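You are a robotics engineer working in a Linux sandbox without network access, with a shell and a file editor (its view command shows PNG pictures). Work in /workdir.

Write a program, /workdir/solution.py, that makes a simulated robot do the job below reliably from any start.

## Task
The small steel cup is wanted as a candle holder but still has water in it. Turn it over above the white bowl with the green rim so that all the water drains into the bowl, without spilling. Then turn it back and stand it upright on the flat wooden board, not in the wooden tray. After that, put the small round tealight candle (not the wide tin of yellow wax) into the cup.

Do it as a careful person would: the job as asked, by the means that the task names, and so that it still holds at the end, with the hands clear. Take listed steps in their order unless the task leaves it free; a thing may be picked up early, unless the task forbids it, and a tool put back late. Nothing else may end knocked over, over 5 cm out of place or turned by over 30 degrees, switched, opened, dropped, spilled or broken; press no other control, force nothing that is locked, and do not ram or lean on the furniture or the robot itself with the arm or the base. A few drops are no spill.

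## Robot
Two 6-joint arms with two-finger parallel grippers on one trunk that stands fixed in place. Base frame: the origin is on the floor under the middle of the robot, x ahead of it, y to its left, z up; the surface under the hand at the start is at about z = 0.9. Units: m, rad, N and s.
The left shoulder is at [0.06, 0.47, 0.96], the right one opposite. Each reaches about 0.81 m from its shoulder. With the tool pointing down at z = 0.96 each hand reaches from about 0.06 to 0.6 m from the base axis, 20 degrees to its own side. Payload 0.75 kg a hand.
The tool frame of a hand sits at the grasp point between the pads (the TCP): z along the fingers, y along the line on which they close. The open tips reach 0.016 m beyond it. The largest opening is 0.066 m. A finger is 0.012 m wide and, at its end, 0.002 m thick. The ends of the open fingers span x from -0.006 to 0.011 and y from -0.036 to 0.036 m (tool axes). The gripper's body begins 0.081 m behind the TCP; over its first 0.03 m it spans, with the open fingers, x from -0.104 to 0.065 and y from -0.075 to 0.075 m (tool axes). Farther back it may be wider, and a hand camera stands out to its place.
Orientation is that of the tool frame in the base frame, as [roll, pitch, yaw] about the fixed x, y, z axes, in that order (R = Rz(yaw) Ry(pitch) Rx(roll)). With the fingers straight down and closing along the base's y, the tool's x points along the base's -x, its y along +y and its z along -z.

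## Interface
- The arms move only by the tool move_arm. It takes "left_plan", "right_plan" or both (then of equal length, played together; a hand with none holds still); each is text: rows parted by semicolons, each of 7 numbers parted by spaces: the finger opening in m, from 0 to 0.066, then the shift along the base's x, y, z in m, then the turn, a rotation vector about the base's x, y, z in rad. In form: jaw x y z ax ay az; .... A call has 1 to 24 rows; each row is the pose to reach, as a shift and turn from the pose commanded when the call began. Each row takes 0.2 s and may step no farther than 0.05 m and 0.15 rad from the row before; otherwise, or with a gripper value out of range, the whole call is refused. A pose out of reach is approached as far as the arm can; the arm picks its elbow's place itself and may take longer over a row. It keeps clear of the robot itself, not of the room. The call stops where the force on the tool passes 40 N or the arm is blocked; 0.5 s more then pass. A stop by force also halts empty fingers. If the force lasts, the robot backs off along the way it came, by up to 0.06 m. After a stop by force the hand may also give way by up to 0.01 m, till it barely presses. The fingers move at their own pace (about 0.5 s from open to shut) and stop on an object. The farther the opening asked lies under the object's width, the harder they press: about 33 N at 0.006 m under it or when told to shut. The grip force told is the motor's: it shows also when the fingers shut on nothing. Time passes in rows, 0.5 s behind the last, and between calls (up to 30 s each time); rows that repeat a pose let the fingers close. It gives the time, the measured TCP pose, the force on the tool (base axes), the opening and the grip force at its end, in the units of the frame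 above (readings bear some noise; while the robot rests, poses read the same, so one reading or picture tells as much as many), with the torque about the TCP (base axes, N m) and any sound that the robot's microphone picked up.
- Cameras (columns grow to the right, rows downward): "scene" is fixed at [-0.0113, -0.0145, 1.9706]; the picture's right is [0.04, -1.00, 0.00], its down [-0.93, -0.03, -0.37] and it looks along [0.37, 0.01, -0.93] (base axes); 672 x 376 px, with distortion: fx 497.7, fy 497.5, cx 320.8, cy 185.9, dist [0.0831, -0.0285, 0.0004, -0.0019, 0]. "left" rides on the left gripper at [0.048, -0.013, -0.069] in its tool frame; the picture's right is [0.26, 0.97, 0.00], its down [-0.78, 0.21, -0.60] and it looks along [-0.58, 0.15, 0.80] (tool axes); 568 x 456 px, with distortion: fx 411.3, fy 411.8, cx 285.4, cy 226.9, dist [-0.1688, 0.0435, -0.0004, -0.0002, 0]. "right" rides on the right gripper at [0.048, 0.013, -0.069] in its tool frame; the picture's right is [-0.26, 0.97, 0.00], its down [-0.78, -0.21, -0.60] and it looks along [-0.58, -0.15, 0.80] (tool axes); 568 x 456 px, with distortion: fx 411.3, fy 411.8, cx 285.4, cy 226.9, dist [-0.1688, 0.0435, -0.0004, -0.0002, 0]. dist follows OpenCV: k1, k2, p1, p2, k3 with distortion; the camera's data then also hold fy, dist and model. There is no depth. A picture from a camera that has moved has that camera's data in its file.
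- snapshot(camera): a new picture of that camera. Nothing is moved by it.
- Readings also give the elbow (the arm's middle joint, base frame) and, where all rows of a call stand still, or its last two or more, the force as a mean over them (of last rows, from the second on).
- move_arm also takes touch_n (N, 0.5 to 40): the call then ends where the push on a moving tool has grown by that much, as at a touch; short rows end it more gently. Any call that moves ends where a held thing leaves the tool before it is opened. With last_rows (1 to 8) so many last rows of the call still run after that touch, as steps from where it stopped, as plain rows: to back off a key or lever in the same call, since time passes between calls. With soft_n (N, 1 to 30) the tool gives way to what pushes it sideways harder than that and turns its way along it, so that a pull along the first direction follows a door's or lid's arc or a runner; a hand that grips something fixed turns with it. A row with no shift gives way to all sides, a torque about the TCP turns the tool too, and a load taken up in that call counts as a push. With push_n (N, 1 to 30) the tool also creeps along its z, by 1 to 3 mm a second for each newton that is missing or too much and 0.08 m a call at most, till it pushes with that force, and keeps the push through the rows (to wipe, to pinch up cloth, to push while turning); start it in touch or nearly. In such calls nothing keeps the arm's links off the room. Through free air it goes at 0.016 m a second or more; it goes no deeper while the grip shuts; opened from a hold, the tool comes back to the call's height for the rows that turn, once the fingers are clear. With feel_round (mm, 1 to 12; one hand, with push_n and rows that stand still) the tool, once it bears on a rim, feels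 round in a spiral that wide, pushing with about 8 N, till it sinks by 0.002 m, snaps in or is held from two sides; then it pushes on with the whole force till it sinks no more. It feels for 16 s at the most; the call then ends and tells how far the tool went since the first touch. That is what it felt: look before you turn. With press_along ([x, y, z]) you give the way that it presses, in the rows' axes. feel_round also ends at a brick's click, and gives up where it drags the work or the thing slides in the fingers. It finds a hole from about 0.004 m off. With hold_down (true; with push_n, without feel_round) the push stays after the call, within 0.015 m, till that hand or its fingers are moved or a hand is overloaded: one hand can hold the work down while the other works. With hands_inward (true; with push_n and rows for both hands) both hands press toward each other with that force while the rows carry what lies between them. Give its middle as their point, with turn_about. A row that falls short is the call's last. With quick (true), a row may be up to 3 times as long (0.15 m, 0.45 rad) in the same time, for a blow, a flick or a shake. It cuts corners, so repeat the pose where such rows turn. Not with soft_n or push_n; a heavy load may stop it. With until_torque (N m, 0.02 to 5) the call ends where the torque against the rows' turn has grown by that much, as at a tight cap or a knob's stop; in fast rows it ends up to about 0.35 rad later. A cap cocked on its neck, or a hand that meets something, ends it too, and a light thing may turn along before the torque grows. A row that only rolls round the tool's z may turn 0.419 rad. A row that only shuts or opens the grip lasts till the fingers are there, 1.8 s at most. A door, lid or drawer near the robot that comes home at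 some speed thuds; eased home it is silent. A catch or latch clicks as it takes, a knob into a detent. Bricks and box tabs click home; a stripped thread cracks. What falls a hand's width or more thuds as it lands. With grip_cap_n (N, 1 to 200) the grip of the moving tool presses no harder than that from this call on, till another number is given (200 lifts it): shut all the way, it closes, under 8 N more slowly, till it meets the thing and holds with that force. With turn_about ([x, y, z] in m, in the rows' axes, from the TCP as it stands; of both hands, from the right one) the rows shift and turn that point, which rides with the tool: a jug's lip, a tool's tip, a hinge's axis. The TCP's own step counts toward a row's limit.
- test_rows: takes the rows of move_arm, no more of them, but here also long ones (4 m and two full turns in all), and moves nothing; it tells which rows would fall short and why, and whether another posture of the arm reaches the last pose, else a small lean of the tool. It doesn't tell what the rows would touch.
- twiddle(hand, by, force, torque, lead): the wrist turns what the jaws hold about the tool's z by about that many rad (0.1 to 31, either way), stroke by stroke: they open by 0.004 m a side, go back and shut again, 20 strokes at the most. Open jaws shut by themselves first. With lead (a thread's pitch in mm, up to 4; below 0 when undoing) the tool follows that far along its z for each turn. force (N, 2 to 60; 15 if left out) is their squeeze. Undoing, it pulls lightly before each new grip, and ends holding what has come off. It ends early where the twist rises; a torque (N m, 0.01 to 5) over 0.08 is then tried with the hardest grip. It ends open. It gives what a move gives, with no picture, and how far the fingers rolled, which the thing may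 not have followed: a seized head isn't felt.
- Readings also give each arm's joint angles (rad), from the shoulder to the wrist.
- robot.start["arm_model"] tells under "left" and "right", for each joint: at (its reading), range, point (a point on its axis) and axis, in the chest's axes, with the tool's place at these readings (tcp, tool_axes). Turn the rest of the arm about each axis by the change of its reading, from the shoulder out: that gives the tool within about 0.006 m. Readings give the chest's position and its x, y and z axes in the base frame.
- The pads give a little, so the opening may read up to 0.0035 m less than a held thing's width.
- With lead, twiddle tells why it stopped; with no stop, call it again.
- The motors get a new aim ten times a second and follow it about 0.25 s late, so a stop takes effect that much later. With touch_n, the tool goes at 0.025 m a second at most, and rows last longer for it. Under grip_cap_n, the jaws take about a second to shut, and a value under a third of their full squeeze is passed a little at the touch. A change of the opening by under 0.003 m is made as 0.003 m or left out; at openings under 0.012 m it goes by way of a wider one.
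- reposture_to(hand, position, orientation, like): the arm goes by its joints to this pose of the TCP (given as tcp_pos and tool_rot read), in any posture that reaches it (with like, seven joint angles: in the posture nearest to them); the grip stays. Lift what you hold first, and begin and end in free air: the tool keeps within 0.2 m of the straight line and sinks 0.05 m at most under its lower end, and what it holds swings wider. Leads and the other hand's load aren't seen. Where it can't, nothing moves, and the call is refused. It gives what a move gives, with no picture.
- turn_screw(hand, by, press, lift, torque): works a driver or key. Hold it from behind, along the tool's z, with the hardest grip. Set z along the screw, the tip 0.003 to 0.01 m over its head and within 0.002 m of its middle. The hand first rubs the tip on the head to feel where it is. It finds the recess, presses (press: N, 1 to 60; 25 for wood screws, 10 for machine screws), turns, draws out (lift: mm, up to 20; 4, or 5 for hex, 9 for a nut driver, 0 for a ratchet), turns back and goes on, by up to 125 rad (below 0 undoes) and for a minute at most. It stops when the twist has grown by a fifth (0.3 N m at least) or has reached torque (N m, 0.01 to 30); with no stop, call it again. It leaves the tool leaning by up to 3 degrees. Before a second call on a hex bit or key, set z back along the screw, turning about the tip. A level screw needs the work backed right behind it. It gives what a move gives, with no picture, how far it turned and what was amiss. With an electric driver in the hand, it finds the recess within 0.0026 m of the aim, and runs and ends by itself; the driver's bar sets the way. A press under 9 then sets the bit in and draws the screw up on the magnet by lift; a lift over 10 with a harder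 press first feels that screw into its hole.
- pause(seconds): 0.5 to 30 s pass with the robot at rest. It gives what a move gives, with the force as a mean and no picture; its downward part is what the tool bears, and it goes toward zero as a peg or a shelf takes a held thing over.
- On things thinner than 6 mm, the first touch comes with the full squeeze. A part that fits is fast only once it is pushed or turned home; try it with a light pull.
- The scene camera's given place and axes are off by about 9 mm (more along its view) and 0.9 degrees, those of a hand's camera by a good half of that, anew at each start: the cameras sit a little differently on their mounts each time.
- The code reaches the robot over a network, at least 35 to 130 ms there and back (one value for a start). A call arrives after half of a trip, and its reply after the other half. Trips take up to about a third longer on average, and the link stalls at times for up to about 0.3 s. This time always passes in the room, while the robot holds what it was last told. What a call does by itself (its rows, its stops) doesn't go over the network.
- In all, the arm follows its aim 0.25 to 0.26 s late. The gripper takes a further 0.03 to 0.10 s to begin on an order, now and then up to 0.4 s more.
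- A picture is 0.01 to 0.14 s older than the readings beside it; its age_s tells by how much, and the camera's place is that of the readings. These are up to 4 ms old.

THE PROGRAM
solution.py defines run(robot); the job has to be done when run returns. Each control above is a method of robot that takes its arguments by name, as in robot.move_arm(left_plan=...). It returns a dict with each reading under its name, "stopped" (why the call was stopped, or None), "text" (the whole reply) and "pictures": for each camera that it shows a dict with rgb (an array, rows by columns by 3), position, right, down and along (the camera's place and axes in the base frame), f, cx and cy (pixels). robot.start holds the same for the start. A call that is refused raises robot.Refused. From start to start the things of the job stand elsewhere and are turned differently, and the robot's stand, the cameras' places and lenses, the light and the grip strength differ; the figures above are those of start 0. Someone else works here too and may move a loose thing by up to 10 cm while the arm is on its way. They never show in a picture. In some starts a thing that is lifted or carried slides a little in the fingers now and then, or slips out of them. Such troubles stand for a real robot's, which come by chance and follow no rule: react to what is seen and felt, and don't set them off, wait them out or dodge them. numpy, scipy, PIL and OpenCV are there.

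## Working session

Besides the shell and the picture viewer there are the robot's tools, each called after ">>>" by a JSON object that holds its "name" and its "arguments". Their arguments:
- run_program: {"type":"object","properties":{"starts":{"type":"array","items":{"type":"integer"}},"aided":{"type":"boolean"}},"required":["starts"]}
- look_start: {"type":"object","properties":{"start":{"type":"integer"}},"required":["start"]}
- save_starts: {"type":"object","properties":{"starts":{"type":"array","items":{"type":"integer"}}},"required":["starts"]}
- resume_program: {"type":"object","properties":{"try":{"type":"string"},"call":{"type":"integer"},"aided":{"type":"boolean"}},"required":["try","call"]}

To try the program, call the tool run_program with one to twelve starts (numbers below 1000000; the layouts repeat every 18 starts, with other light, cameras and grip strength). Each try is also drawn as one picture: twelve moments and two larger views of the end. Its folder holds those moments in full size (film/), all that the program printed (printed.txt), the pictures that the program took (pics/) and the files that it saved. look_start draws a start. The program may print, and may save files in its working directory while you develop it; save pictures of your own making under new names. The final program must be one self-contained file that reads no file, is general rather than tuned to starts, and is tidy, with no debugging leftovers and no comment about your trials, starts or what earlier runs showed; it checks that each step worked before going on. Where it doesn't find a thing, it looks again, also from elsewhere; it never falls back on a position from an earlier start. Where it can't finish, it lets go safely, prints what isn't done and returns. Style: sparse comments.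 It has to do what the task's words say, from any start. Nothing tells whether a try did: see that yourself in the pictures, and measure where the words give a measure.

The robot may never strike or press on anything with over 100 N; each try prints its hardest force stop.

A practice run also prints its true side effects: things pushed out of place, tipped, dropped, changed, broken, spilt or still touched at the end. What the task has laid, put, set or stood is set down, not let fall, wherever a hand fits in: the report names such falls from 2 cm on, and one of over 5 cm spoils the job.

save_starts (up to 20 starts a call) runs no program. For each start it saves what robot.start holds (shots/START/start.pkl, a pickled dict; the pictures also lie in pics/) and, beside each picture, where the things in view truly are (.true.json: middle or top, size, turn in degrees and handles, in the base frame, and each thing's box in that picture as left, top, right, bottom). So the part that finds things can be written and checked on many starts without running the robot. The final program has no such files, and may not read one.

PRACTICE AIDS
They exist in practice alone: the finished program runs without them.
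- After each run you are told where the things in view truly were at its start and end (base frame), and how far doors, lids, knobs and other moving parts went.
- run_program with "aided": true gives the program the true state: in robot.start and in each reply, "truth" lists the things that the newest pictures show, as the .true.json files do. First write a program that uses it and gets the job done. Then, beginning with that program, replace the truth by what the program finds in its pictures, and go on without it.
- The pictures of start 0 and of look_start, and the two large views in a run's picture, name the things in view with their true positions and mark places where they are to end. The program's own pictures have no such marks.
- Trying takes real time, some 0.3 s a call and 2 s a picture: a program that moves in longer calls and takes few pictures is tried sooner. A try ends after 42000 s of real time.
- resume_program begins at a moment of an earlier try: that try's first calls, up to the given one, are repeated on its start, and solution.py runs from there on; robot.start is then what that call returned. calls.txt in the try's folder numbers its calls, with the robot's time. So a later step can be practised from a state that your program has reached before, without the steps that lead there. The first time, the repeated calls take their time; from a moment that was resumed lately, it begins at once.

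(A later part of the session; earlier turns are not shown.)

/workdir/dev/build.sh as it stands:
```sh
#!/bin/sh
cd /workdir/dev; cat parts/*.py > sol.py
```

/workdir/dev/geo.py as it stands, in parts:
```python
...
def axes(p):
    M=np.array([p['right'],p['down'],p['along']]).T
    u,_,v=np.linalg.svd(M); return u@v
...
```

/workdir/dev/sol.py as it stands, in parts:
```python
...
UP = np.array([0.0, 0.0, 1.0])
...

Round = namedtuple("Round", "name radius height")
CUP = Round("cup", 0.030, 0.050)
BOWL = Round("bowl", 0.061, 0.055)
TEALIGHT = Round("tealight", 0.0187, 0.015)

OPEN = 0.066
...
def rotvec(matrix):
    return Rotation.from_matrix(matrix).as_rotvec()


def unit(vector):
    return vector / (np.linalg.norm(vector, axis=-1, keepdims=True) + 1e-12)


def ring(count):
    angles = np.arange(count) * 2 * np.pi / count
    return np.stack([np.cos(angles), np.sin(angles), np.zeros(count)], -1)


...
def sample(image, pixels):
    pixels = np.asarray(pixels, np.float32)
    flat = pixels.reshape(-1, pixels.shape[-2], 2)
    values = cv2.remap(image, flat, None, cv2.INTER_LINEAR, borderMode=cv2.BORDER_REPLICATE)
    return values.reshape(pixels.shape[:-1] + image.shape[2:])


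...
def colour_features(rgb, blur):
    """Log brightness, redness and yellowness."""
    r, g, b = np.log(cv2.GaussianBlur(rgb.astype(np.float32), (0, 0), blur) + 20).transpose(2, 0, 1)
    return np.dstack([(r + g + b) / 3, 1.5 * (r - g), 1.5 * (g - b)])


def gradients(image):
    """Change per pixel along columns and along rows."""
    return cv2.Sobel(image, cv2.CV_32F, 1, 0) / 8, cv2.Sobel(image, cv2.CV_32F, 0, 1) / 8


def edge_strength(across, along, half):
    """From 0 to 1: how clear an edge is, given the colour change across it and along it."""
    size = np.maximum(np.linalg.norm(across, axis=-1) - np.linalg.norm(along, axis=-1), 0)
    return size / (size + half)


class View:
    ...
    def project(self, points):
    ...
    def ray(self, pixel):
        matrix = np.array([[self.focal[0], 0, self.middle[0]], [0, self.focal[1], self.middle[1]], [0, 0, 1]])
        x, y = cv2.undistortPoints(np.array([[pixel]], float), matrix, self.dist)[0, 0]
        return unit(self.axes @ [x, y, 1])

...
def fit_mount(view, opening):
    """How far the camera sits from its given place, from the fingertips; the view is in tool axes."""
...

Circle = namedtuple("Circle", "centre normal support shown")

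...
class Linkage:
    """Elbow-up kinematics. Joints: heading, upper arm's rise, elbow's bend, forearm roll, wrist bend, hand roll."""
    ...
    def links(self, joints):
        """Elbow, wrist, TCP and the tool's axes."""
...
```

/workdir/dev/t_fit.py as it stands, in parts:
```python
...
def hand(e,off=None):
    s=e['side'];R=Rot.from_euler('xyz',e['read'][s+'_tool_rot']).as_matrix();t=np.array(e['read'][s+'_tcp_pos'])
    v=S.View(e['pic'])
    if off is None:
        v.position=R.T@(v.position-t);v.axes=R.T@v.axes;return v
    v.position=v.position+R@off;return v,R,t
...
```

>>> {"name": "run_program", "arguments": {"starts": [0,4]}}

```text
start 0: the program ran to its end; ended at 85 s after 67 calls; force stops 0; side effects: none; picture: runs/005_start0/film.png
truly, at the start (base frame, m): steel cup middle [0.375, 0.148, 0.925], turned 165.0 degrees; soup bowl middle [0.467, 0.028, 0.928], turned -8.0 degrees; dry cheese board middle [0.452, -0.213, 0.91], turned 6.0 degrees; tealight middle [0.322, -0.05, 0.91], turned -126.0 degrees; felt waxing pad middle [0.41, 0.374, 0.925], turned 97.0 degrees; market tray middle [0.45, -0.496, 0.93], turned 90.0 degrees; comfrey packet middle [0.53, 0.57, 0.909], turned 86.0 degrees
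truly, at the end (base frame, m): steel cup middle [0.375, 0.148, 0.925], turned 165.0 degrees; soup bowl middle [0.467, 0.028, 0.928], turned -8.0 degrees; dry cheese board middle [0.452, -0.213, 0.91], turned 6.0 degrees; tealight middle [0.322, -0.05, 0.91], turned -126.0 degrees; market tray middle [0.45, -0.496, 0.93], turned 90.0 degrees; felt waxing pad middle [0.41, 0.374, 0.925], turned 97.0 degrees; comfrey packet middle [0.53, 0.57, 0.909], turned 86.0 degrees
truly, parts that move: bottle capper lever turns from 0 (shut) to 53 (open) degrees: -0 at the start, -0 to -0 on the way, -0 at the end

start 4: the program ran to its end; ended at 84 s after 67 calls; force stops 0; side effects: none; picture: runs/005_start4/film.png
truly, at the start (base frame, m): steel cup middle [0.283, 0.146, 0.925], turned -27.0 degrees; soup bowl middle [0.532, 0.072, 0.928], turned 144.0 degrees; dry cheese board middle [0.337, -0.26, 0.91], turned -167.0 degrees; tealight middle [0.509, -0.099, 0.91], turned 29.0 degrees; market tray middle [0.4, -0.58, 0.93], turned 90.0 degrees; felt waxing pad middle [0.36, 0.29, 0.925], turned 97.0 degrees; comfrey packet middle [0.48, 0.52, 0.909], turned 86.0 degrees; soap press lever middle [0.701, 0.4, 1.113], turned to -0.0 degrees (shut 0.0, open 53.0); cider bottle middle [0.66, -0.29, 0.988], turned 92.0 degrees
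truly, at the end (base frame, m): steel cup middle [0.249, 0.172, 0.925], turned 5.0 degrees; soup bowl middle [0.532, 0.072, 0.928], turned 144.0 degrees; dry cheese board middle [0.337, -0.26, 0.91], turned -167.0 degrees; tealight middle [0.509, -0.099, 0.91], turned 29.0 degrees; market tray middle [0.4, -0.58, 0.93], turned 90.0 degrees; comfrey packet middle [0.48, 0.52, 0.909], turned 86.0 degrees; felt waxing pad middle [0.36, 0.29, 0.925], turned 97.0 degrees; cider bottle middle [0.66, -0.29, 0.988], turned 92.0 degrees
truly, parts that move: soap press lever turns from 0 (shut) to 53 (open) degrees: -0 at the start, -0 to -0 on the way, -0 at the end; bottle capper lever turns from 0 (shut) to 53 (open) degrees: -0 at the start, -0 to -0 on the way, -0 at the end
```

```bash
cd /workdir/dev; python3 - <<'EOF'
import pickle,numpy as np
np.set_printoptions(precision=0,suppress=True,linewidth=200)
for s in(0,4):
    L=pickle.load(open(f'../runs/005_start{s}/log.pkl','rb'))
    prev=None
    for side,d,k,q,m,m2,ja,F,t in L:
        if s==0 and (d in(0.4,0.5)) : print(side[0],d,k,'dq',(q-prev[0])*1000 if k else '','moved',(m-prev[1])*1000 if k else '','err',(m-q)*1000,'' if m2 is None else (m2-m)*1000)
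        prev=(q,m if m2 is None else m2)
    for key in [('left',0.4),('left',0.68),('left',0.5),('right',0.45),('right',0.53)]:
        E=[l for l in L if l[:2]==key];e=np.array([l[4]-l[3] for l in E]);mv=np.diff([l[4] for l in E],axis=0);e=e[1:]
        up=[np.median(e[mv[:,j]>0.003,j])*1000 for j in range(6)];dn=[np.median(e[mv[:,j]<-0.003,j])*1000 for j in range(6)]
        print(s,key,'up',np.array(up),'down',np.array(dn))
print([l[8][-400:] for l in L if l[1]==0.53][0])
EOF
```

```text
l 0.4 0 dq  moved  err [ 2.  8. -0.  1.  5. -4.] 
l 0.4 1 dq [-23.  83.  72.  32. -51. -34.] moved [-27.  54.  68.  36. -48. -38.] err [ -2. -21.  -3.   4.   9.  -7.] [-1.  2.  2.  2. -0. -1.]
l 0.4 2 dq [  -2. -122.  -88.   71.   28.  -56.] moved [ -2. -88. -65.  67.  10. -48.] err [-3. 15. 22.  2. -9. -0.] 
l 0.4 3 dq [ 9.  4. -8.  9.  8. -2.] moved [  7.  -4. -19.   2.  19.  -0.] err [-5.  6. 11. -4.  2.  1.] 
l 0.4 4 dq [ 11.   1.  17.   5. -24.  -0.] moved [ 11.   1.   6.   8. -23.  -2.] err [-5.  6. -0. -1.  4. -1.] [-0. -1.  0. -0.  1.  0.]
l 0.4 5 dq [-16.  -7.  -6.  16.   1. -25.] moved [-11.  -3.   1.  14.  -1. -19.] err [ 0.  9.  8. -3.  3.  5.] 
l 0.4 6 dq [  5.   1.   3. -11.  -6.  11.] moved [-1. -2. -0. -4. -6. -2.] err [-6.  6.  4.  3.  3. -8.] 
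l 0.4 7 dq [ -5.   3.   5.  12.   1. -15.] moved [ 0.  0.  4.  1. -4.  1.] err [-0.  4.  3. -7. -2.  7.] 
l 0.4 8 dq [ 109.   56.   -2. -233.   67.  238.] moved [ 104.   30.    1. -222.   59.  225.] err [ -6. -22.   6.   4. -10.  -6.] 
l 0.4 9 dq [ 2. -4. -4. -2. -0.  5.] moved [ 0.  0. -1. -1.  4. -1.] err [ -7. -18.   9.   5.  -6. -12.] 
l 0.4 10 dq [ -4.  -3.  -1.  12.  -6. -11.] moved [ 1.  0.  1.  6. -1.  3.] err [ -3. -14.  11.  -1.  -0.   2.] 
l 0.5 0 dq  moved  err [   7.  628. 1237.   -4. -599.    7.] 
l 0.5 1 dq [-1.  7. -4. 19. 42. 23.] moved [-0. 19.  2. 17. 48.  8.] err [   7.  640. 1243.   -6. -593.   -9.] [-3.  1.  1.  7.  5. -1.]
l 0.5 2 dq [-17. -56. -71. -54.  -2. -80.] moved [-29. -17. -14. -51. -31. -53.] err [  -7.  681. 1301.    4. -618.   17.] 
l 0.5 3 dq [  5. -28. -46.  -7.  27.   9.] moved [  2. -19. -18.  -4.   1.   2.] err [ -10.  689. 1330.    6. -644.   10.] 
l 0.5 4 dq [  4. -30. -63.  -1.  38.   5.] moved [ 10.  -6. -16. -10.  15.  24.] err [  -4.  714. 1377.   -3. -667.   29.] [ 1. -2. -2.  0.  1.  1.]
l 0.5 5 dq [ -5.  -3. -15. -13.   2.  -2.] moved [-5.  0. -8. -6.  3. -3.] err [  -3.  715. 1382.    3. -665.   29.] 
l 0.5 6 dq [  2. -11. -25.  -4.  14.   2.] moved [-1. -1. -2. -6.  1.  4.] err [  -6.  725. 1404.    0. -679.   31.] 
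l 0.5 7 dq [-2.  5.  7.  3. -5.  3.] moved [ 0. -0. -1.  0.  0.  0.] err [  -4.  720. 1396.   -3. -673.   28.] 
l 0.5 8 dq [ 43.  97. 180.  28. -87. 106.] moved [ 69.  16.  42.  25. -11. 115.] err [  22.  639. 1258.   -6. -598.   37.] 
l 0.5 9 dq [-4. -2.  2. -2. -4. -4.] moved [-1.  0.  1.  1. -2. -2.] err [  24.  640. 1258.   -3. -596.   39.] 
l 0.5 10 dq [  4.  -7. -16.   1.  18.   5.] moved [ 0. -1. -1. -0.  7.  2.] err [  21.  646. 1272.   -4. -607.   37.] 
0 ('left', 0.4) up [ -5. -21.  -0.  -1.  -7.  -6.] down [-1.  9. 16.  4.  4. -0.]
0 ('left', 0.68) up [   3.  512. 1116.   27.   nan   28.] down [  -3.   nan   nan  -10. -561.  -72.]
0 ('left', 0.5) up [   9.  639. 1258.   -6. -636.   30.] down [  -5.  689. 1353.    3. -608.   17.]
0 ('right', 0.45) up [ -1. -37.  -4.  -4. -10.   3.] down [ 7.  6. 15.  1.  6.  6.]
0 ('right', 0.53) up [ -0. -35.  12.  -4. -16.   2.] down [ 5. nan 25.  1. -7.  3.]
4 ('left', 0.4) up [ -5. -20.  -1.  -6. -11.  -3.] down [ 4. 10. 20.  6.  4.  4.]
4 ('left', 0.68) up [  -3.  629. 1346.   -0.   nan  -18.] down [   0.   nan   nan   -0. -685.  -16.]
4 ('left', 0.5) up [ -12.  650. 1218.   -0. -564.  -28.] down [ -18.  743. 1257.    0. -554.  -30.]
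4 ('right', 0.45) up [ -1.  nan  nan  -4. -14.   0.] down [ 5.  9. 18.  4. -2.  8.]
4 ('right', 0.53) up [ -1. -33.  17.  -1. -21.  -3.] down [  1.  11.  39.   5. -11.   5.]
ight_wrist_force: [-14.3, -24.4, -10.1]
right_wrist_torque: [0.38, -0.11, 0.06]
right_grip_width: 0.066
right_gripper_force: 0.0
right_joint angles: [1.011, 0.665, 0.0, 0.749, 0.003, 1.73, -0.002]
right_elbow: [0.183, -0.2732, 1.1591]
right joints allow a turn about the tool's z of: [2.967, -2.967]
chest position: [0.0, -0.0001, 0.96]
chest axes: [[1.0, 0.0, 0.0], [0.0, 1.0, 0.0], [0.0, 0.0, 1.0]]
numpy/_core/fromnumeric.py:3860: RuntimeWarning: Mean of empty slice.
  return _methods._mean(a, axis=axis, dtype=dtype,
numpy/_core/_methods.py:144: RuntimeWarning: invalid value encountered in scalar divide
  ret = ret.dtype.type(ret / rcount)
```

```bash
cd /workdir/dev; python3 - <<'EOF'
import pickle,numpy as np
np.set_printoptions(precision=0,suppress=True,linewidth=200)
L=pickle.load(open(f'../runs/005_start0/log.pkl','rb'))
for side,d,k,q,m,m2,ja,F,t in L:
    if d==0.68 and k<3: print(k,q*1000,m*1000,ja,[l for l in t.split('\n') if not l.startswith(('left_','right_','chest'))])
for s in (0,4):
  L=pickle.load(open(f'../runs/005_start{s}/log.pkl','rb'))
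  for side,d,k,q,m,m2,ja,F,t in L:
    if side=='right' and (s==0 or d==0.45): print(s,d,k,'dq',(q-prev[0])*1000 if k else q*1000,'moved',(m-prev[1])*1000 if k else '','err',(m-q)*1000)
    prev=(q,m if m2 is None else m2)
EOF
```

```text
0 [-1012.   438.     4.     0.  1394.     0.] [-1010.   511.   173.    -3.  1307.    -0.] [1.011, 0.866, 0.0, 0.367, 0.003, 1.307, -0.002] ['clock: 19.9', "left joints allow a turn about the tool's z of: [2.967, -2.967]"]
1 [-989.  442.    4.  -30. 1424.   59.] [-993.  635.  501.  -27. 1172.   56.] [0.991, 0.742, 0.0, 0.691, 0.028, 1.178, -0.058] ['clock: 20.8', "left joints allow a turn about the tool's z of: [2.967, -3.142]"]
2 [-1041.   451.     4.    84.  1420.   -30.] [-1043.   767.   731.    95.  1051.   -65.] [1.044, 0.609, 0.0, 0.925, -0.096, 1.052, 0.065] ['clock: 23.4', "left joints allow a turn about the tool's z of: [3.142, -2.967]"]
0 0.45 0 dq [1012. 1054.  975.    0. 1650.   -0.] moved  err [-1. 10. 20.  0. -3.  3.]
0 0.45 1 dq [ 20.  -6.  22. -17. -86.  46.] moved [ 20.  -9.   1. -15. -77.  46.] err [-1.  6. -1.  2.  6.  3.]
0 0.45 2 dq [-13.  49.  71.  18.  34. -12.] moved [-8.  9. 70. 12. 18. -8.] err [  6. -36.  -3.  -6. -11.   9.]
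0 0.45 3 dq [  0.  16.  27.   6. -12. -14.] moved [ -1.  16.  26.  11.   1. -20.] err [  4. -37.  -4.  -1.   2.   3.]
0 0.45 4 dq [-12. -15. -20.   7.  15.  -4.] moved [-9.  1. -0.  1.  4. -2.] err [  7. -22.  16.  -7. -10.   5.]
0 0.45 5 dq [ 3.  2.  5. -6.  9. -0.] moved [-1.  0.  1. -1.  8. -1.] err [  3. -22.  11.  -2. -12.   4.]
0 0.45 6 dq [ 3. -4. -9.  2.  7.  5.] moved [0. 1. 0. 0. 5. 2.] err [  1. -17.  20.  -3. -13.   1.]
0 0.45 7 dq [ 1. -1. -4. -6.  4.  5.] moved [ 1. -1. -9. -2. 10.  6.] err [ -0. -16.  15.   0.  -7.   1.]
0 0.45 8 dq [ 23. -28. -53. -27.  26.  39.] moved [ 21.  -3. -47. -28.  23.  41.] err [ -2.   9.  21.   0. -10.   3.]
0 0.45 9 dq [-4.  0. 10.  6. -8. -1.] moved [ 2. -6. -4.  2.  1.  2.] err [ 4.  3.  7. -4. -2.  7.]
0 0.45 10 dq [ -0. -15. -14.   4.  10.  -4.] moved [-0. -9. -2.  2. -0. -4.] err [  4.   8.  19.  -5. -12.   6.]
0 0.53 0 dq [1012.  695.  514.   -0. 1752.   -0.] moved  err [  7.  10.  33.  -5. -17.   7.]
0 0.53 1 dq [-15.   8.  -7.  29.   3. -19.] moved [-16.  -1. -17.  26.  11. -23.] err [  5.   1.  23.  -8. -10.   3.]
0 0.53 2 dq [ 11.  33.  84. -43. -66. -35.] moved [  3.  -1.  64. -35. -57. -34.] err [ -3. -32.   3.   2.  -2.   5.]
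0 0.53 3 dq [-2. 11. 15.  4.  4.  2.] moved [ 1.  4. 19.  1. -6. -1.] err [  1. -39.   8.  -1. -13.   2.]
0 0.53 4 dq [-6.  9.  6.  6. 13. -1.] moved [-2. 12. 14.  4.  5. -1.] err [  5. -35.  16.  -3. -20.   1.]
0 0.53 5 dq [-2. 10.  7. 20. -0.  5.] moved [-2. 11. 11. 19.  4.  4.] err [  5. -31.  23.  -4. -15.   0.]
0 0.53 6 dq [ 1.  3.  4. -1.  2. -3.] moved [ 0.  1.  0. -1. -0.  1.] err [  3. -33.  20.  -4. -18.   5.]
0 0.53 7 dq [-2.  0.  2. -2. -0. -6.] moved [-0.  1.  1.  1.  3. -8.] err [  4. -32.  19.  -1. -15.   2.]
0 0.53 8 dq [ 28.  47.  95. -20. -69.  78.] moved [ 23.  40.  81. -19. -56.  77.] err [ -0. -39.   5.  -0.  -2.   2.]
0 0.53 9 dq [-3. -8. -4.  8. -4.  2.] moved [  1.   3.  11.   3. -15.   1.] err [  3. -28.  21.  -6. -13.   0.]
0 0.53 10 dq [  1. -22. -44.  -5.  27.   4.] moved [  0.   0. -37.  -0.  23.   7.] err [  2.  -6.  28.  -2. -17.   3.]
4 0.45 0 dq [1012. 1055.  975.    0. 1650.   -0.] moved  err [-3.  8. 21.  2. -3.  1.]
4 0.45 1 dq [ 50. -37. -48. -28.  26.   1.] moved [ 52. -35. -45. -26.  16.   0.] err [ -1.  10.  25.   4. -14.   1.]
4 0.45 2 dq [-63.  -1.   7.  73. -17.  30.] moved [-58.  -2.  -2.  64.  -6.  32.] err [ 6.  6. 11. -8. -1.  2.]
4 0.45 3 dq [ 4.  3.  4.  5. 12. 18.] moved [-1.  1.  2. 12. -1. 14.] err [  1.   4.   9.  -1. -14.  -2.]
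4 0.45 4 dq [ -3.  -9. -10.   5.  -2.  -7.] moved [ 0. -4. -2.  2.  2.  0.] err [ 4.  9. 16. -4. -9.  5.]
4 0.45 5 dq [-10.  -1.  11.   3. -12.  -9.] moved [-8. -1.  1.  2. -4. -9.] err [ 6.  8.  8. -5. -4.  8.]
4 0.45 6 dq [-1. -3. -7.  2.  9.  2.] moved [-1. -0.  1.  1. -1.  0.] err [  6.  11.  16.  -6. -14.   6.]
4 0.45 7 dq [-1. -0. -5. -2.  6. -3.] moved [-4. -2. -3.  0.  3. -2.] err [  4.  10.  18.  -4. -17.   7.]
4 0.45 8 dq [  5.  20. -39.  -3.  39. -32.] moved [  1.   2. -33.   2.  39. -30.] err [  0.  -9.  25.   0. -17.   8.]
4 0.45 9 dq [-0.  1.  2. 10. -1.  3.] moved [ -1.  -1. -10.   6.  11.  -5.] err [ -0. -11.  12.  -4.  -4.   1.]
4 0.45 10 dq [-10.   4.  -3.   8.   1. -10.] moved [-5.  0. -0.  8. -0. -3.] err [  5. -15.  15.  -4.  -6.   8.]
```

```bash
cd /workdir/dev; python3 - <<'EOF'
import pickle,numpy as np,re,sol as S
np.set_printoptions(precision=1,suppress=True,linewidth=200)
d0=pickle.load(open('../shots/0/start.pkl','rb'))
for s in (0,4):
  L=pickle.load(open(f'../runs/005_start{s}/log.pkl','rb'))
  for sd in('left','right'):
    K=S.Linkage(d0['arm_model'][sd],d0['chest position']);T=[];E=[]
    for side,d,k,q,m,m2,ja,F,t in L:
        if side!=sd or d in(0.68,0.5):continue
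        tq=eval(re.search(side+r'_wrist_torque: (.*)',t).group(1))
        _,_,p,R=K.links(m);J=[]
        for j in range(6):
            _,_,p2,R2=K.links(m+1e-4*np.eye(6)[j]);J.append(np.r_[p2-p,S.rotvec(R2@R.T)]/1e-4)
        T.append(np.array(J)@np.r_[F,tq]);E.append((m-q)*1000)
    T=np.array(T);E=np.array(E);o=[]
    for j in range(6):
        c=np.polyfit(T[:,j],E[:,j],1);o.append('%.1f*t%+.1f (sd %.1f of %.1f)'%(c[0],c[1],np.std(E[:,j]-np.polyval(c,T[:,j])),E[:,j].std()))
    print(s,sd,o,'\n   tau range',T.min(0),T.max(0))
EOF
```

```text
0 left ['3.4*t-3.2 (sd 2.2 of 2.8)', '4.8*t-2.7 (sd 10.9 of 13.1)', '2.1*t+6.9 (sd 3.2 of 6.6)', '-2.1*t+0.2 (sd 3.8 of 3.8)', '-0.5*t-0.0 (sd 5.7 of 5.7)', '-1.9*t-2.2 (sd 5.7 of 5.7)'] 
   tau range [-0.7 -1.8 -4.  -0.2 -2.1 -0. ] [0.8 2.3 4.7 0.2 2.3 0.1]
0 right ['2.9*t+2.6 (sd 2.6 of 2.8)', '-5.1*t-20.2 (sd 15.2 of 18.2)', '1.1*t+14.9 (sd 7.8 of 9.7)', '3.0*t-2.6 (sd 2.8 of 2.8)', '0.1*t-9.6 (sd 6.7 of 6.7)', '32.7*t+3.4 (sd 2.1 of 2.3)'] 
   tau range [-0.7 -3.5 -7.1 -0.3 -6.7 -0.1] [0.8 2.5 6.8 0.3 5.5 0.1]
4 left ['5.0*t-1.2 (sd 2.8 of 3.8)', '-3.2*t-2.8 (sd 10.5 of 11.2)', '2.3*t+8.5 (sd 2.8 of 9.7)', '-8.4*t-0.6 (sd 5.6 of 5.7)', '-3.1*t-1.6 (sd 5.8 of 8.5)', '4.2*t+0.0 (sd 5.6 of 5.6)'] 
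   tau range [-0.7 -1.9 -5.1 -0.3 -2.6 -0.1] [0.9 2.5 5.5 0.3 2.5 0.1]
4 right ['5.6*t+1.3 (sd 1.9 of 3.0)', '-2.9*t-2.5 (sd 15.7 of 17.0)', '1.8*t+20.0 (sd 9.2 of 12.1)', '1.2*t-0.2 (sd 4.2 of 4.2)', '-1.1*t-11.9 (sd 6.7 of 7.6)', '42.0*t+2.4 (sd 3.0 of 3.5)'] 
   tau range [-0.6 -3.7 -7.1 -0.3 -5.9 -0.1] [0.7 2.9 7.  0.3 5.7 0.1]
```

```bash
cd /workdir/dev; python3 - <<'EOF'
s=open('parts/d_fit.py').read()
i=s.index('Circle = namedtuple')
s=s[:i]+'''Sighting = namedtuple("Sighting", "top axis support shown")


def outline_model(thing, eye):
    """Edge points and their directions about the middle of a thing's top, for an eye in the same frame."""
    around = ring(56)
    tangents = np.cross(UP, around)
    taper = (thing.radius - thing.foot) / thing.height
    facing = (eye - thing.radius * around) @ -UP * taper + ((eye - thing.radius * around) * around).sum(1)
    walled = facing > 0
    radii = np.full(len(around), thing.radius)
    if thing is CUP:
        grazing = abs(eye[2]) < 0.75 * np.linalg.norm(eye)
        radii[walled | grazing] = CUP_MOUTH
    points, directions = [around * radii[:, None]], [tangents]
    if thing is TEALIGHT:
        points.append(around[walled] * thing.foot - UP * thing.height)
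        directions.append(tangents[walled])
    reach = np.hypot(*eye[:2])
    share = (thing.radius + taper * eye[2]) / max(reach, 1e-6)
    if thing is not BOWL and abs(share) < 0.7:
        depths = np.arange(0.004, thing.height - 0.003, 0.0035)[:, None]
        for angle in np.arctan2(eye[1], eye[0]) + np.arccos(share) * np.array([-1, 1]):
            out = np.array([np.cos(angle), np.sin(angle), 0])
            points.append(out * (thing.radius - WALL_INSET[thing.name] - taper * depths) - UP * depths)
            directions.append(np.tile(-out * taper - UP, (len(depths), 1)))
    return np.concatenate(points), np.concatenate(directions)


def fit_round(view, thing, guess, search, axis=UP, lean=0.06, height=0.015):
    """Fit a round thing to a hand picture. The guess of its top's middle may be off by `search` sideways
    and about `height` along its axis, that of the axis by about `lean`."""
    by_col, by_row = gradients(colour_features(view.rgb, 1.3))
    inner = cv2.erode(view.free, np.ones((7, 7), np.uint8), borderValue=0).astype(np.float32)
    sight = unit(guess - view.position)
    distance = np.linalg.norm(guess - view.position)
    level = unit(np.cross(axis, sight) + 1e-6 * view.axes[:, 0])
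    upright = np.c_[level, np.cross(axis, level), axis]

    def frame_of(state):
        return Rotation.from_rotvec(upright[:, :2] @ state[3:]).as_matrix() @ upright

    def model_of(state):
        return outline_model(thing, (view.position - state[:3]) @ frame_of(state))

    def drawn(state, model):
        frame = frame_of(state)
        points = state[:3] + model[0] @ frame.T
        pixels = view.project(points)
        tangent = unit(view.project(points + 0.001 * model[1] @ frame.T) - pixels)
        return pixels, np.c_[tangent[:, 1], -tangent[:, 0]]

    step = 3
    reach = int(search / distance * view.focal[0] / step) + 1
    border = reach + 150
    layers = []
    for angle in np.arange(12) * np.pi / 12:
        c, s = np.cos(angle), np.sin(angle)
        edge = edge_strength(by_col * c + by_row * s, by_row * c - by_col * s, 0.012).astype(np.float32) * inner
        edge = cv2.blur(cv2.dilate(edge + 0.25 * (1 - inner), np.ones((3, 3), np.uint8)), (3, 3))
        layers.append(np.pad(edge[::step, ::step], border, constant_values=0.25))
    steep = abs(sight @ axis)
    sizes = min((height + search * (1 - steep ** 2)) / distance, 0.24)
    trials = []
    for scale in np.linspace(1 - sizes, 1 + sizes, 2 * int(sizes / 0.03) + 3):
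        for tilt in np.linspace(-1.5 * lean, 1.5 * lean, 1 + 2 * int(lean * (1 - steep) / 0.015)) * (steep < 0.75):
            state = np.r_[view.position + sight * distance * scale, tilt, 0]
            pixels, normals = drawn(state, model_of(state))
            kinds = np.round(np.arctan2(normals[:, 1], normals[:, 0]) / (np.pi / 12)).astype(int) % 12
            cells = np.round(pixels / step).astype(int) + border - reach
            cells = np.clip(cells, 0, np.array(layers[0].shape[::-1]) - 2 * reach - 1)
            score = sum(layers[k][r:r + 2 * reach + 1, c:c + 2 * reach + 1] for k, (c, r) in zip(kinds, cells))
            row, col = np.unravel_index(score.argmax(), score.shape)
            moved = view.ray(view.project(state[:3]) + step * np.array([col - reach, row - reach]))
            state[:3] = view.position + moved * distance * scale
            trials.append((score[row, col] / len(kinds), state))
    trials.sort(key=lambda trial: -trial[0])

    results = []
    for _, state in trials[:4]:
        for span in (10, 7, 5, 3):
            model = model_of(state)
            across = np.arange(-span, span + 0.01, 0.5)
            pixels, normals = drawn(state, model)
            probes = pixels[:, None] + across[None, :, None] * normals[:, None]
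            gc, gr = sample(by_col, probes), sample(by_row, probes)
            nc, nr = normals[:, 0, None, None], normals[:, 1, None, None]
            size = np.linalg.norm(gc * nc + gr * nr, axis=-1) - np.linalg.norm(gr * nc - gc * nr, axis=-1)
            size = size.clip(0).astype(float) * sample(inner, probes) * np.exp(-0.5 * (across / span) ** 2)
            weight = size ** 4 + 1e-20
            edge = pixels + ((weight * across).sum(1) / weight.sum(1))[:, None] * normals
            trust = size.max(1) / (size.max(1) + 0.008)

            def misfit(s):
                off = ((drawn(s, model)[0] - edge) * normals).sum(1) * trust
                soft = off / (1 + off ** 2) ** 0.25
                return np.r_[soft, 2.5 * s[3:] / lean, 2.5 * (s[:3] - guess) @ axis / height]
            state = least_squares(misfit, state, x_scale=[0.001] * 3 + [0.02] * 2, max_nfev=6).x
        pixels = drawn(state, model)[0]
        shown = sample(inner, pixels) > 0.5
        near = np.abs(((pixels - edge) * normals).sum(1)) < 2
        support = float(np.sum(trust * near * shown) / max(shown.sum(), 20))
        results.append(Sighting(state[:3], frame_of(state)[:, 2], support, float(shown.mean())))
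    return max(results, key=lambda result: result.support * min(result.shown + 0.4, 1))


'''
open('parts/d_fit.py','w').write(s)
s=open('parts/a_head.py').read()
s=s.replace('''"name radius height")
CUP = Round("cup", 0.030, 0.050)
BOWL = Round("bowl", 0.061, 0.055)
TEALIGHT = Round("tealight", 0.0187, 0.015)
''','''"name radius foot height")
CUP = Round("cup", 0.030, 0.025, 0.050)
BOWL = Round("bowl", 0.061, 0.040, 0.055)
TEALIGHT = Round("tealight", 0.0187, 0.0187, 0.015)
CUP_MOUTH = 0.0283
WALL_INSET = {"cup": 0.0, "tealight": 0.0}
''')
open('parts/a_head.py','w').write(s)
EOF
./build.sh
cat > t_dim.py <<'EOF'
import sol as S,pickle,numpy as np,glob
from t_fit import hand
D=[]
for f in sorted(glob.glob('/workdir/runs/003_*/log.pkl')):
    L=pickle.load(open(f,'rb'));off={e['side']:S.fit_mount(hand(e),0.066)[0] for e in L if e['tag']=='home'}
    T={t['name']:np.array(t['centre']) for e in L for t in e['truth'] if 'centre' in t}
    for e in L:
        if e['tag'] in('cup55_b','cup55_c','tea_low'): D.append((e['tag'],hand(e,off[e['side']])[0],T))
for inset in(-0.0005,0.0,0.0005,0.001):
  o=[]
  for foot in(0.022,0.0235,0.025,0.0265):
    S.CUP=S.Round('cup',0.03,foot,0.05);S.WALL_INSET['cup']=inset
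    o.append(np.mean([S.fit_round(v,S.CUP,T['steel cup']+[0,0,0.025],0.015).support for t,v,T in D if t=='cup55_c']))
  print(inset,np.round(o,3))
for h in(0.012,0.013,0.014,0.015,0.016):
    S.TEALIGHT=S.Round('tealight',0.0187,0.0187,h)
    r=[S.fit_round(v,S.TEALIGHT,T['tealight']+[0,0,0.005],0.015) for t,v,T in D if t=='tea_low']
    print(h,np.mean([x.support for x in r]).round(3),np.mean([x.axis for x in r],0).round(3))
EOF
python3 t_dim.py
```

```text
-0.0005 [0.9 0.9 0.8 0.8]
0.0 [0.8 0.9 0.9 0.8]
0.0005 [0.8 0.9 0.9 0.8]
0.001 [0.8 0.9 0.9 0.8]
0.012 0.778 [0. 0. 1.]
0.013 0.81 [0. 0. 1.]
0.014 0.816 [0. 0. 1.]
0.015 0.82 [0. 0. 1.]
0.016 0.816 [0. 0. 1.]
```

```bash
cd /workdir/dev; ls -la . parts; cat build.sh; cat parts/a_head.py parts/b_view.py
```

```text
.:
total 76
drwxr-xr-x 3 agent agent  4096 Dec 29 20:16 .
drwxr-xr-x 7 agent agent  4096 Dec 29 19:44 ..
-rwxr-xr-x 1 agent agent    51 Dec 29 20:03 build.sh
-rw-r--r-- 1 agent agent  1740 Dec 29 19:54 fing.py
-rw-r--r-- 1 agent agent  3052 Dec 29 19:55 fing2.py
-rw-r--r-- 1 agent agent  1040 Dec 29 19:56 fing3.py
-rw-r--r-- 1 agent agent   846 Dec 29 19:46 geo.py
-rw-r--r-- 1 agent agent   594 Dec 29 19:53 logmont.py
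-rw-r--r-- 1 agent agent   610 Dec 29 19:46 mont.py
drwxr-xr-x 2 agent agent  4096 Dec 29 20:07 parts
-rw-r--r-- 1 agent agent   641 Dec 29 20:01 rect.py
-rw-r--r-- 1 agent agent 19476 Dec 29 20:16 sol.py
-rw-r--r-- 1 agent agent  1029 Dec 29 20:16 t_dim.py
-rw-r--r-- 1 agent agent  1931 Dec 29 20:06 t_fit.py
-rw-r--r-- 1 agent agent  1365 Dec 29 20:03 t_scene.py

parts:
total 36
drwxr-xr-x 2 agent agent 4096 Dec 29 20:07 .
drwxr-xr-x 3 agent agent 4096 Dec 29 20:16 ..
-rw-r--r-- 1 agent agent 1488 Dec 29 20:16 a_head.py
-rw-r--r-- 1 agent agent 4006 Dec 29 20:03 b_view.py
-rw-r--r-- 1 agent agent 4145 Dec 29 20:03 c_find.py
-rw-r--r-- 1 agent agent 7706 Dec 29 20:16 d_fit.py
-rw-r--r-- 1 agent agent 2131 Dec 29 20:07 e_kin.py
#!/bin/sh
cd /workdir/dev; cat parts/*.py > sol.py
"""Empty the steel cup into the bowl, stand it on the board and put the tealight into it."""
from collections import namedtuple

import cv2
import numpy as np
from scipy import ndimage
from scipy.optimize import least_squares
from scipy.spatial.transform import Rotation

UP = np.array([0.0, 0.0, 1.0])
TABLE = 0.9
BOARD_SIZE = np.array([0.24, 0.16])
BOARD_HEIGHT = 0.02

Round = namedtuple("Round", "name radius foot height")
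CUP = Round("cup", 0.030, 0.025, 0.050)
BOWL = Round("bowl", 0.061, 0.040, 0.055)
TEALIGHT = Round("tealight", 0.0187, 0.0187, 0.015)
CUP_MOUTH = 0.0283
WALL_INSET = {"cup": 0.0, "tealight": 0.0}

OPEN = 0.066
# Outline of a fingertip in the tool frame; y counts from the finger's inner face.
FINGER_EDGES = np.array([[[11.97, 8.06, 1.0], [9.01, 2.1, 15.3]],
                         [[8.5, -0.1, 16.0], [0.5, -0.1, 16.0]],
                         [[-1.26, -0.07, 14.6], [-6.12, 1.29, 1.0]]]) / 1000


class Trouble(Exception):
    """A step that could not be done."""


def turn(axis, angle):
    return Rotation.from_rotvec(np.asarray(axis, float) * angle).as_matrix()


def rotvec(matrix):
    return Rotation.from_matrix(matrix).as_rotvec()


def unit(vector):
    return vector / (np.linalg.norm(vector, axis=-1, keepdims=True) + 1e-12)


def ring(count):
    angles = np.arange(count) * 2 * np.pi / count
    return np.stack([np.cos(angles), np.sin(angles), np.zeros(count)], -1)


def apart(a, b):
    return float(np.hypot(a[0] - b[0], a[1] - b[1]))


# ---------------------------------------------------------------- pictures

CELL = 0.002
MAP_X = np.arange(0.10, 0.80, CELL)
MAP_Y = np.arange(-0.66, 0.66, CELL)


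def sample(image, pixels):
    pixels = np.asarray(pixels, np.float32)
    flat = pixels.reshape(-1, pixels.shape[-2], 2)
    values = cv2.remap(image, flat, None, cv2.INTER_LINEAR, borderMode=cv2.BORDER_REPLICATE)
    return values.reshape(pixels.shape[:-1] + image.shape[2:])


def shifted(image, rows, cols):
    """The image as seen from (rows, cols) further on, zero outside."""
    matrix = np.float32([[1, 0, -cols], [0, 1, -rows]])
    return cv2.warpAffine(image, matrix, image.shape[1::-1])


def colour_features(rgb, blur):
    """Log brightness, redness and yellowness."""
    r, g, b = np.log(cv2.GaussianBlur(rgb.astype(np.float32), (0, 0), blur) + 20).transpose(2, 0, 1)
    return np.dstack([(r + g + b) / 3, 1.5 * (r - g), 1.5 * (g - b)])


def gradients(image):
    """Change per pixel along columns and along rows."""
    return cv2.Sobel(image, cv2.CV_32F, 1, 0) / 8, cv2.Sobel(image, cv2.CV_32F, 0, 1) / 8


def edge_strength(across, along, half):
    """From 0 to 1: how clear an edge is, given the colour change across it and along it."""
    size = np.maximum(np.linalg.norm(across, axis=-1) - np.linalg.norm(along, axis=-1), 0)
    return size / (size + half)


class View:
    """A picture with the place of its camera and a mask of what the robot leaves in sight."""

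    def __init__(self, picture):
        self.rgb = np.asarray(picture["rgb"])
        self.position = np.array(picture["position"], float)
        axes = np.array([picture["right"], picture["down"], picture["along"]], float).T
        self.axes = Rotation.from_matrix(axes).as_matrix()
        self.focal = np.array([picture["f"], picture.get("fy", picture["f"])], float)
        self.middle = np.array([picture["cx"], picture["cy"]], float)
        self.dist = np.array(picture.get("dist", np.zeros(5)), float)
        self.free = np.ones(self.rgb.shape[:2], np.uint8)

    def project(self, points):
        local = (points - self.position) @ self.axes
        depth = np.maximum(local[..., 2], 1e-3)
        x, y = local[..., 0] / depth, local[..., 1] / depth
        k1, k2, p1, p2, k3 = self.dist
        r2 = np.minimum(x * x + y * y, 1.5)
        radial = 1 + r2 * (k1 + r2 * (k2 + r2 * k3))
        bent = np.stack([x * radial + 2 * p1 * x * y + p2 * (r2 + 2 * x * x),
                         y * radial + p1 * (r2 + 2 * y * y) + 2 * p2 * x * y], -1)
        return np.clip(bent * self.focal + self.middle, -9000, 9000)

    def ray(self, pixel):
        matrix = np.array([[self.focal[0], 0, self.middle[0]], [0, self.focal[1], self.middle[1]], [0, 0, 1]])
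        x, y = cv2.undistortPoints(np.array([[pixel]], float), matrix, self.dist)[0, 0]
        return unit(self.axes @ [x, y, 1])

    def sees(self, pixels):
        pixels = np.asarray(pixels, np.float32)
        flat = pixels.reshape(-1, pixels.shape[-2], 2)
        return cv2.remap(self.free, flat, None, cv2.INTER_NEAREST).reshape(pixels.shape[:-1]) > 0

    def hide(self, points):
        hull = cv2.convexHull(self.project(points).round().astype(np.int32))
        cv2.fillConvexPoly(self.free, hull, 0)

    def plane(self, height):
        """The picture laid onto a level plane (rows along x, columns along y) and where it is valid."""
        x, y = np.meshgrid(MAP_X, MAP_Y, indexing="ij")
        pixels = self.project(np.dstack([x, y, np.full_like(x, height)])).astype(np.float32)
        image = cv2.remap(self.rgb, pixels, None, cv2.INTER_CUBIC, borderMode=cv2.BORDER_REPLICATE)
        return image, self.sees(pixels)


def map_point(row, col, height):
    return np.array([MAP_X[0] + row * CELL, MAP_Y[0] + col * CELL, height])


def peaks(score, spacing, count):
    rows, cols = np.nonzero((score == ndimage.maximum_filter(score, spacing)) & (score > 0))
    order = np.argsort(-score[rows, cols])[:count]
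    return list(zip(rows[order], cols[order]))
```

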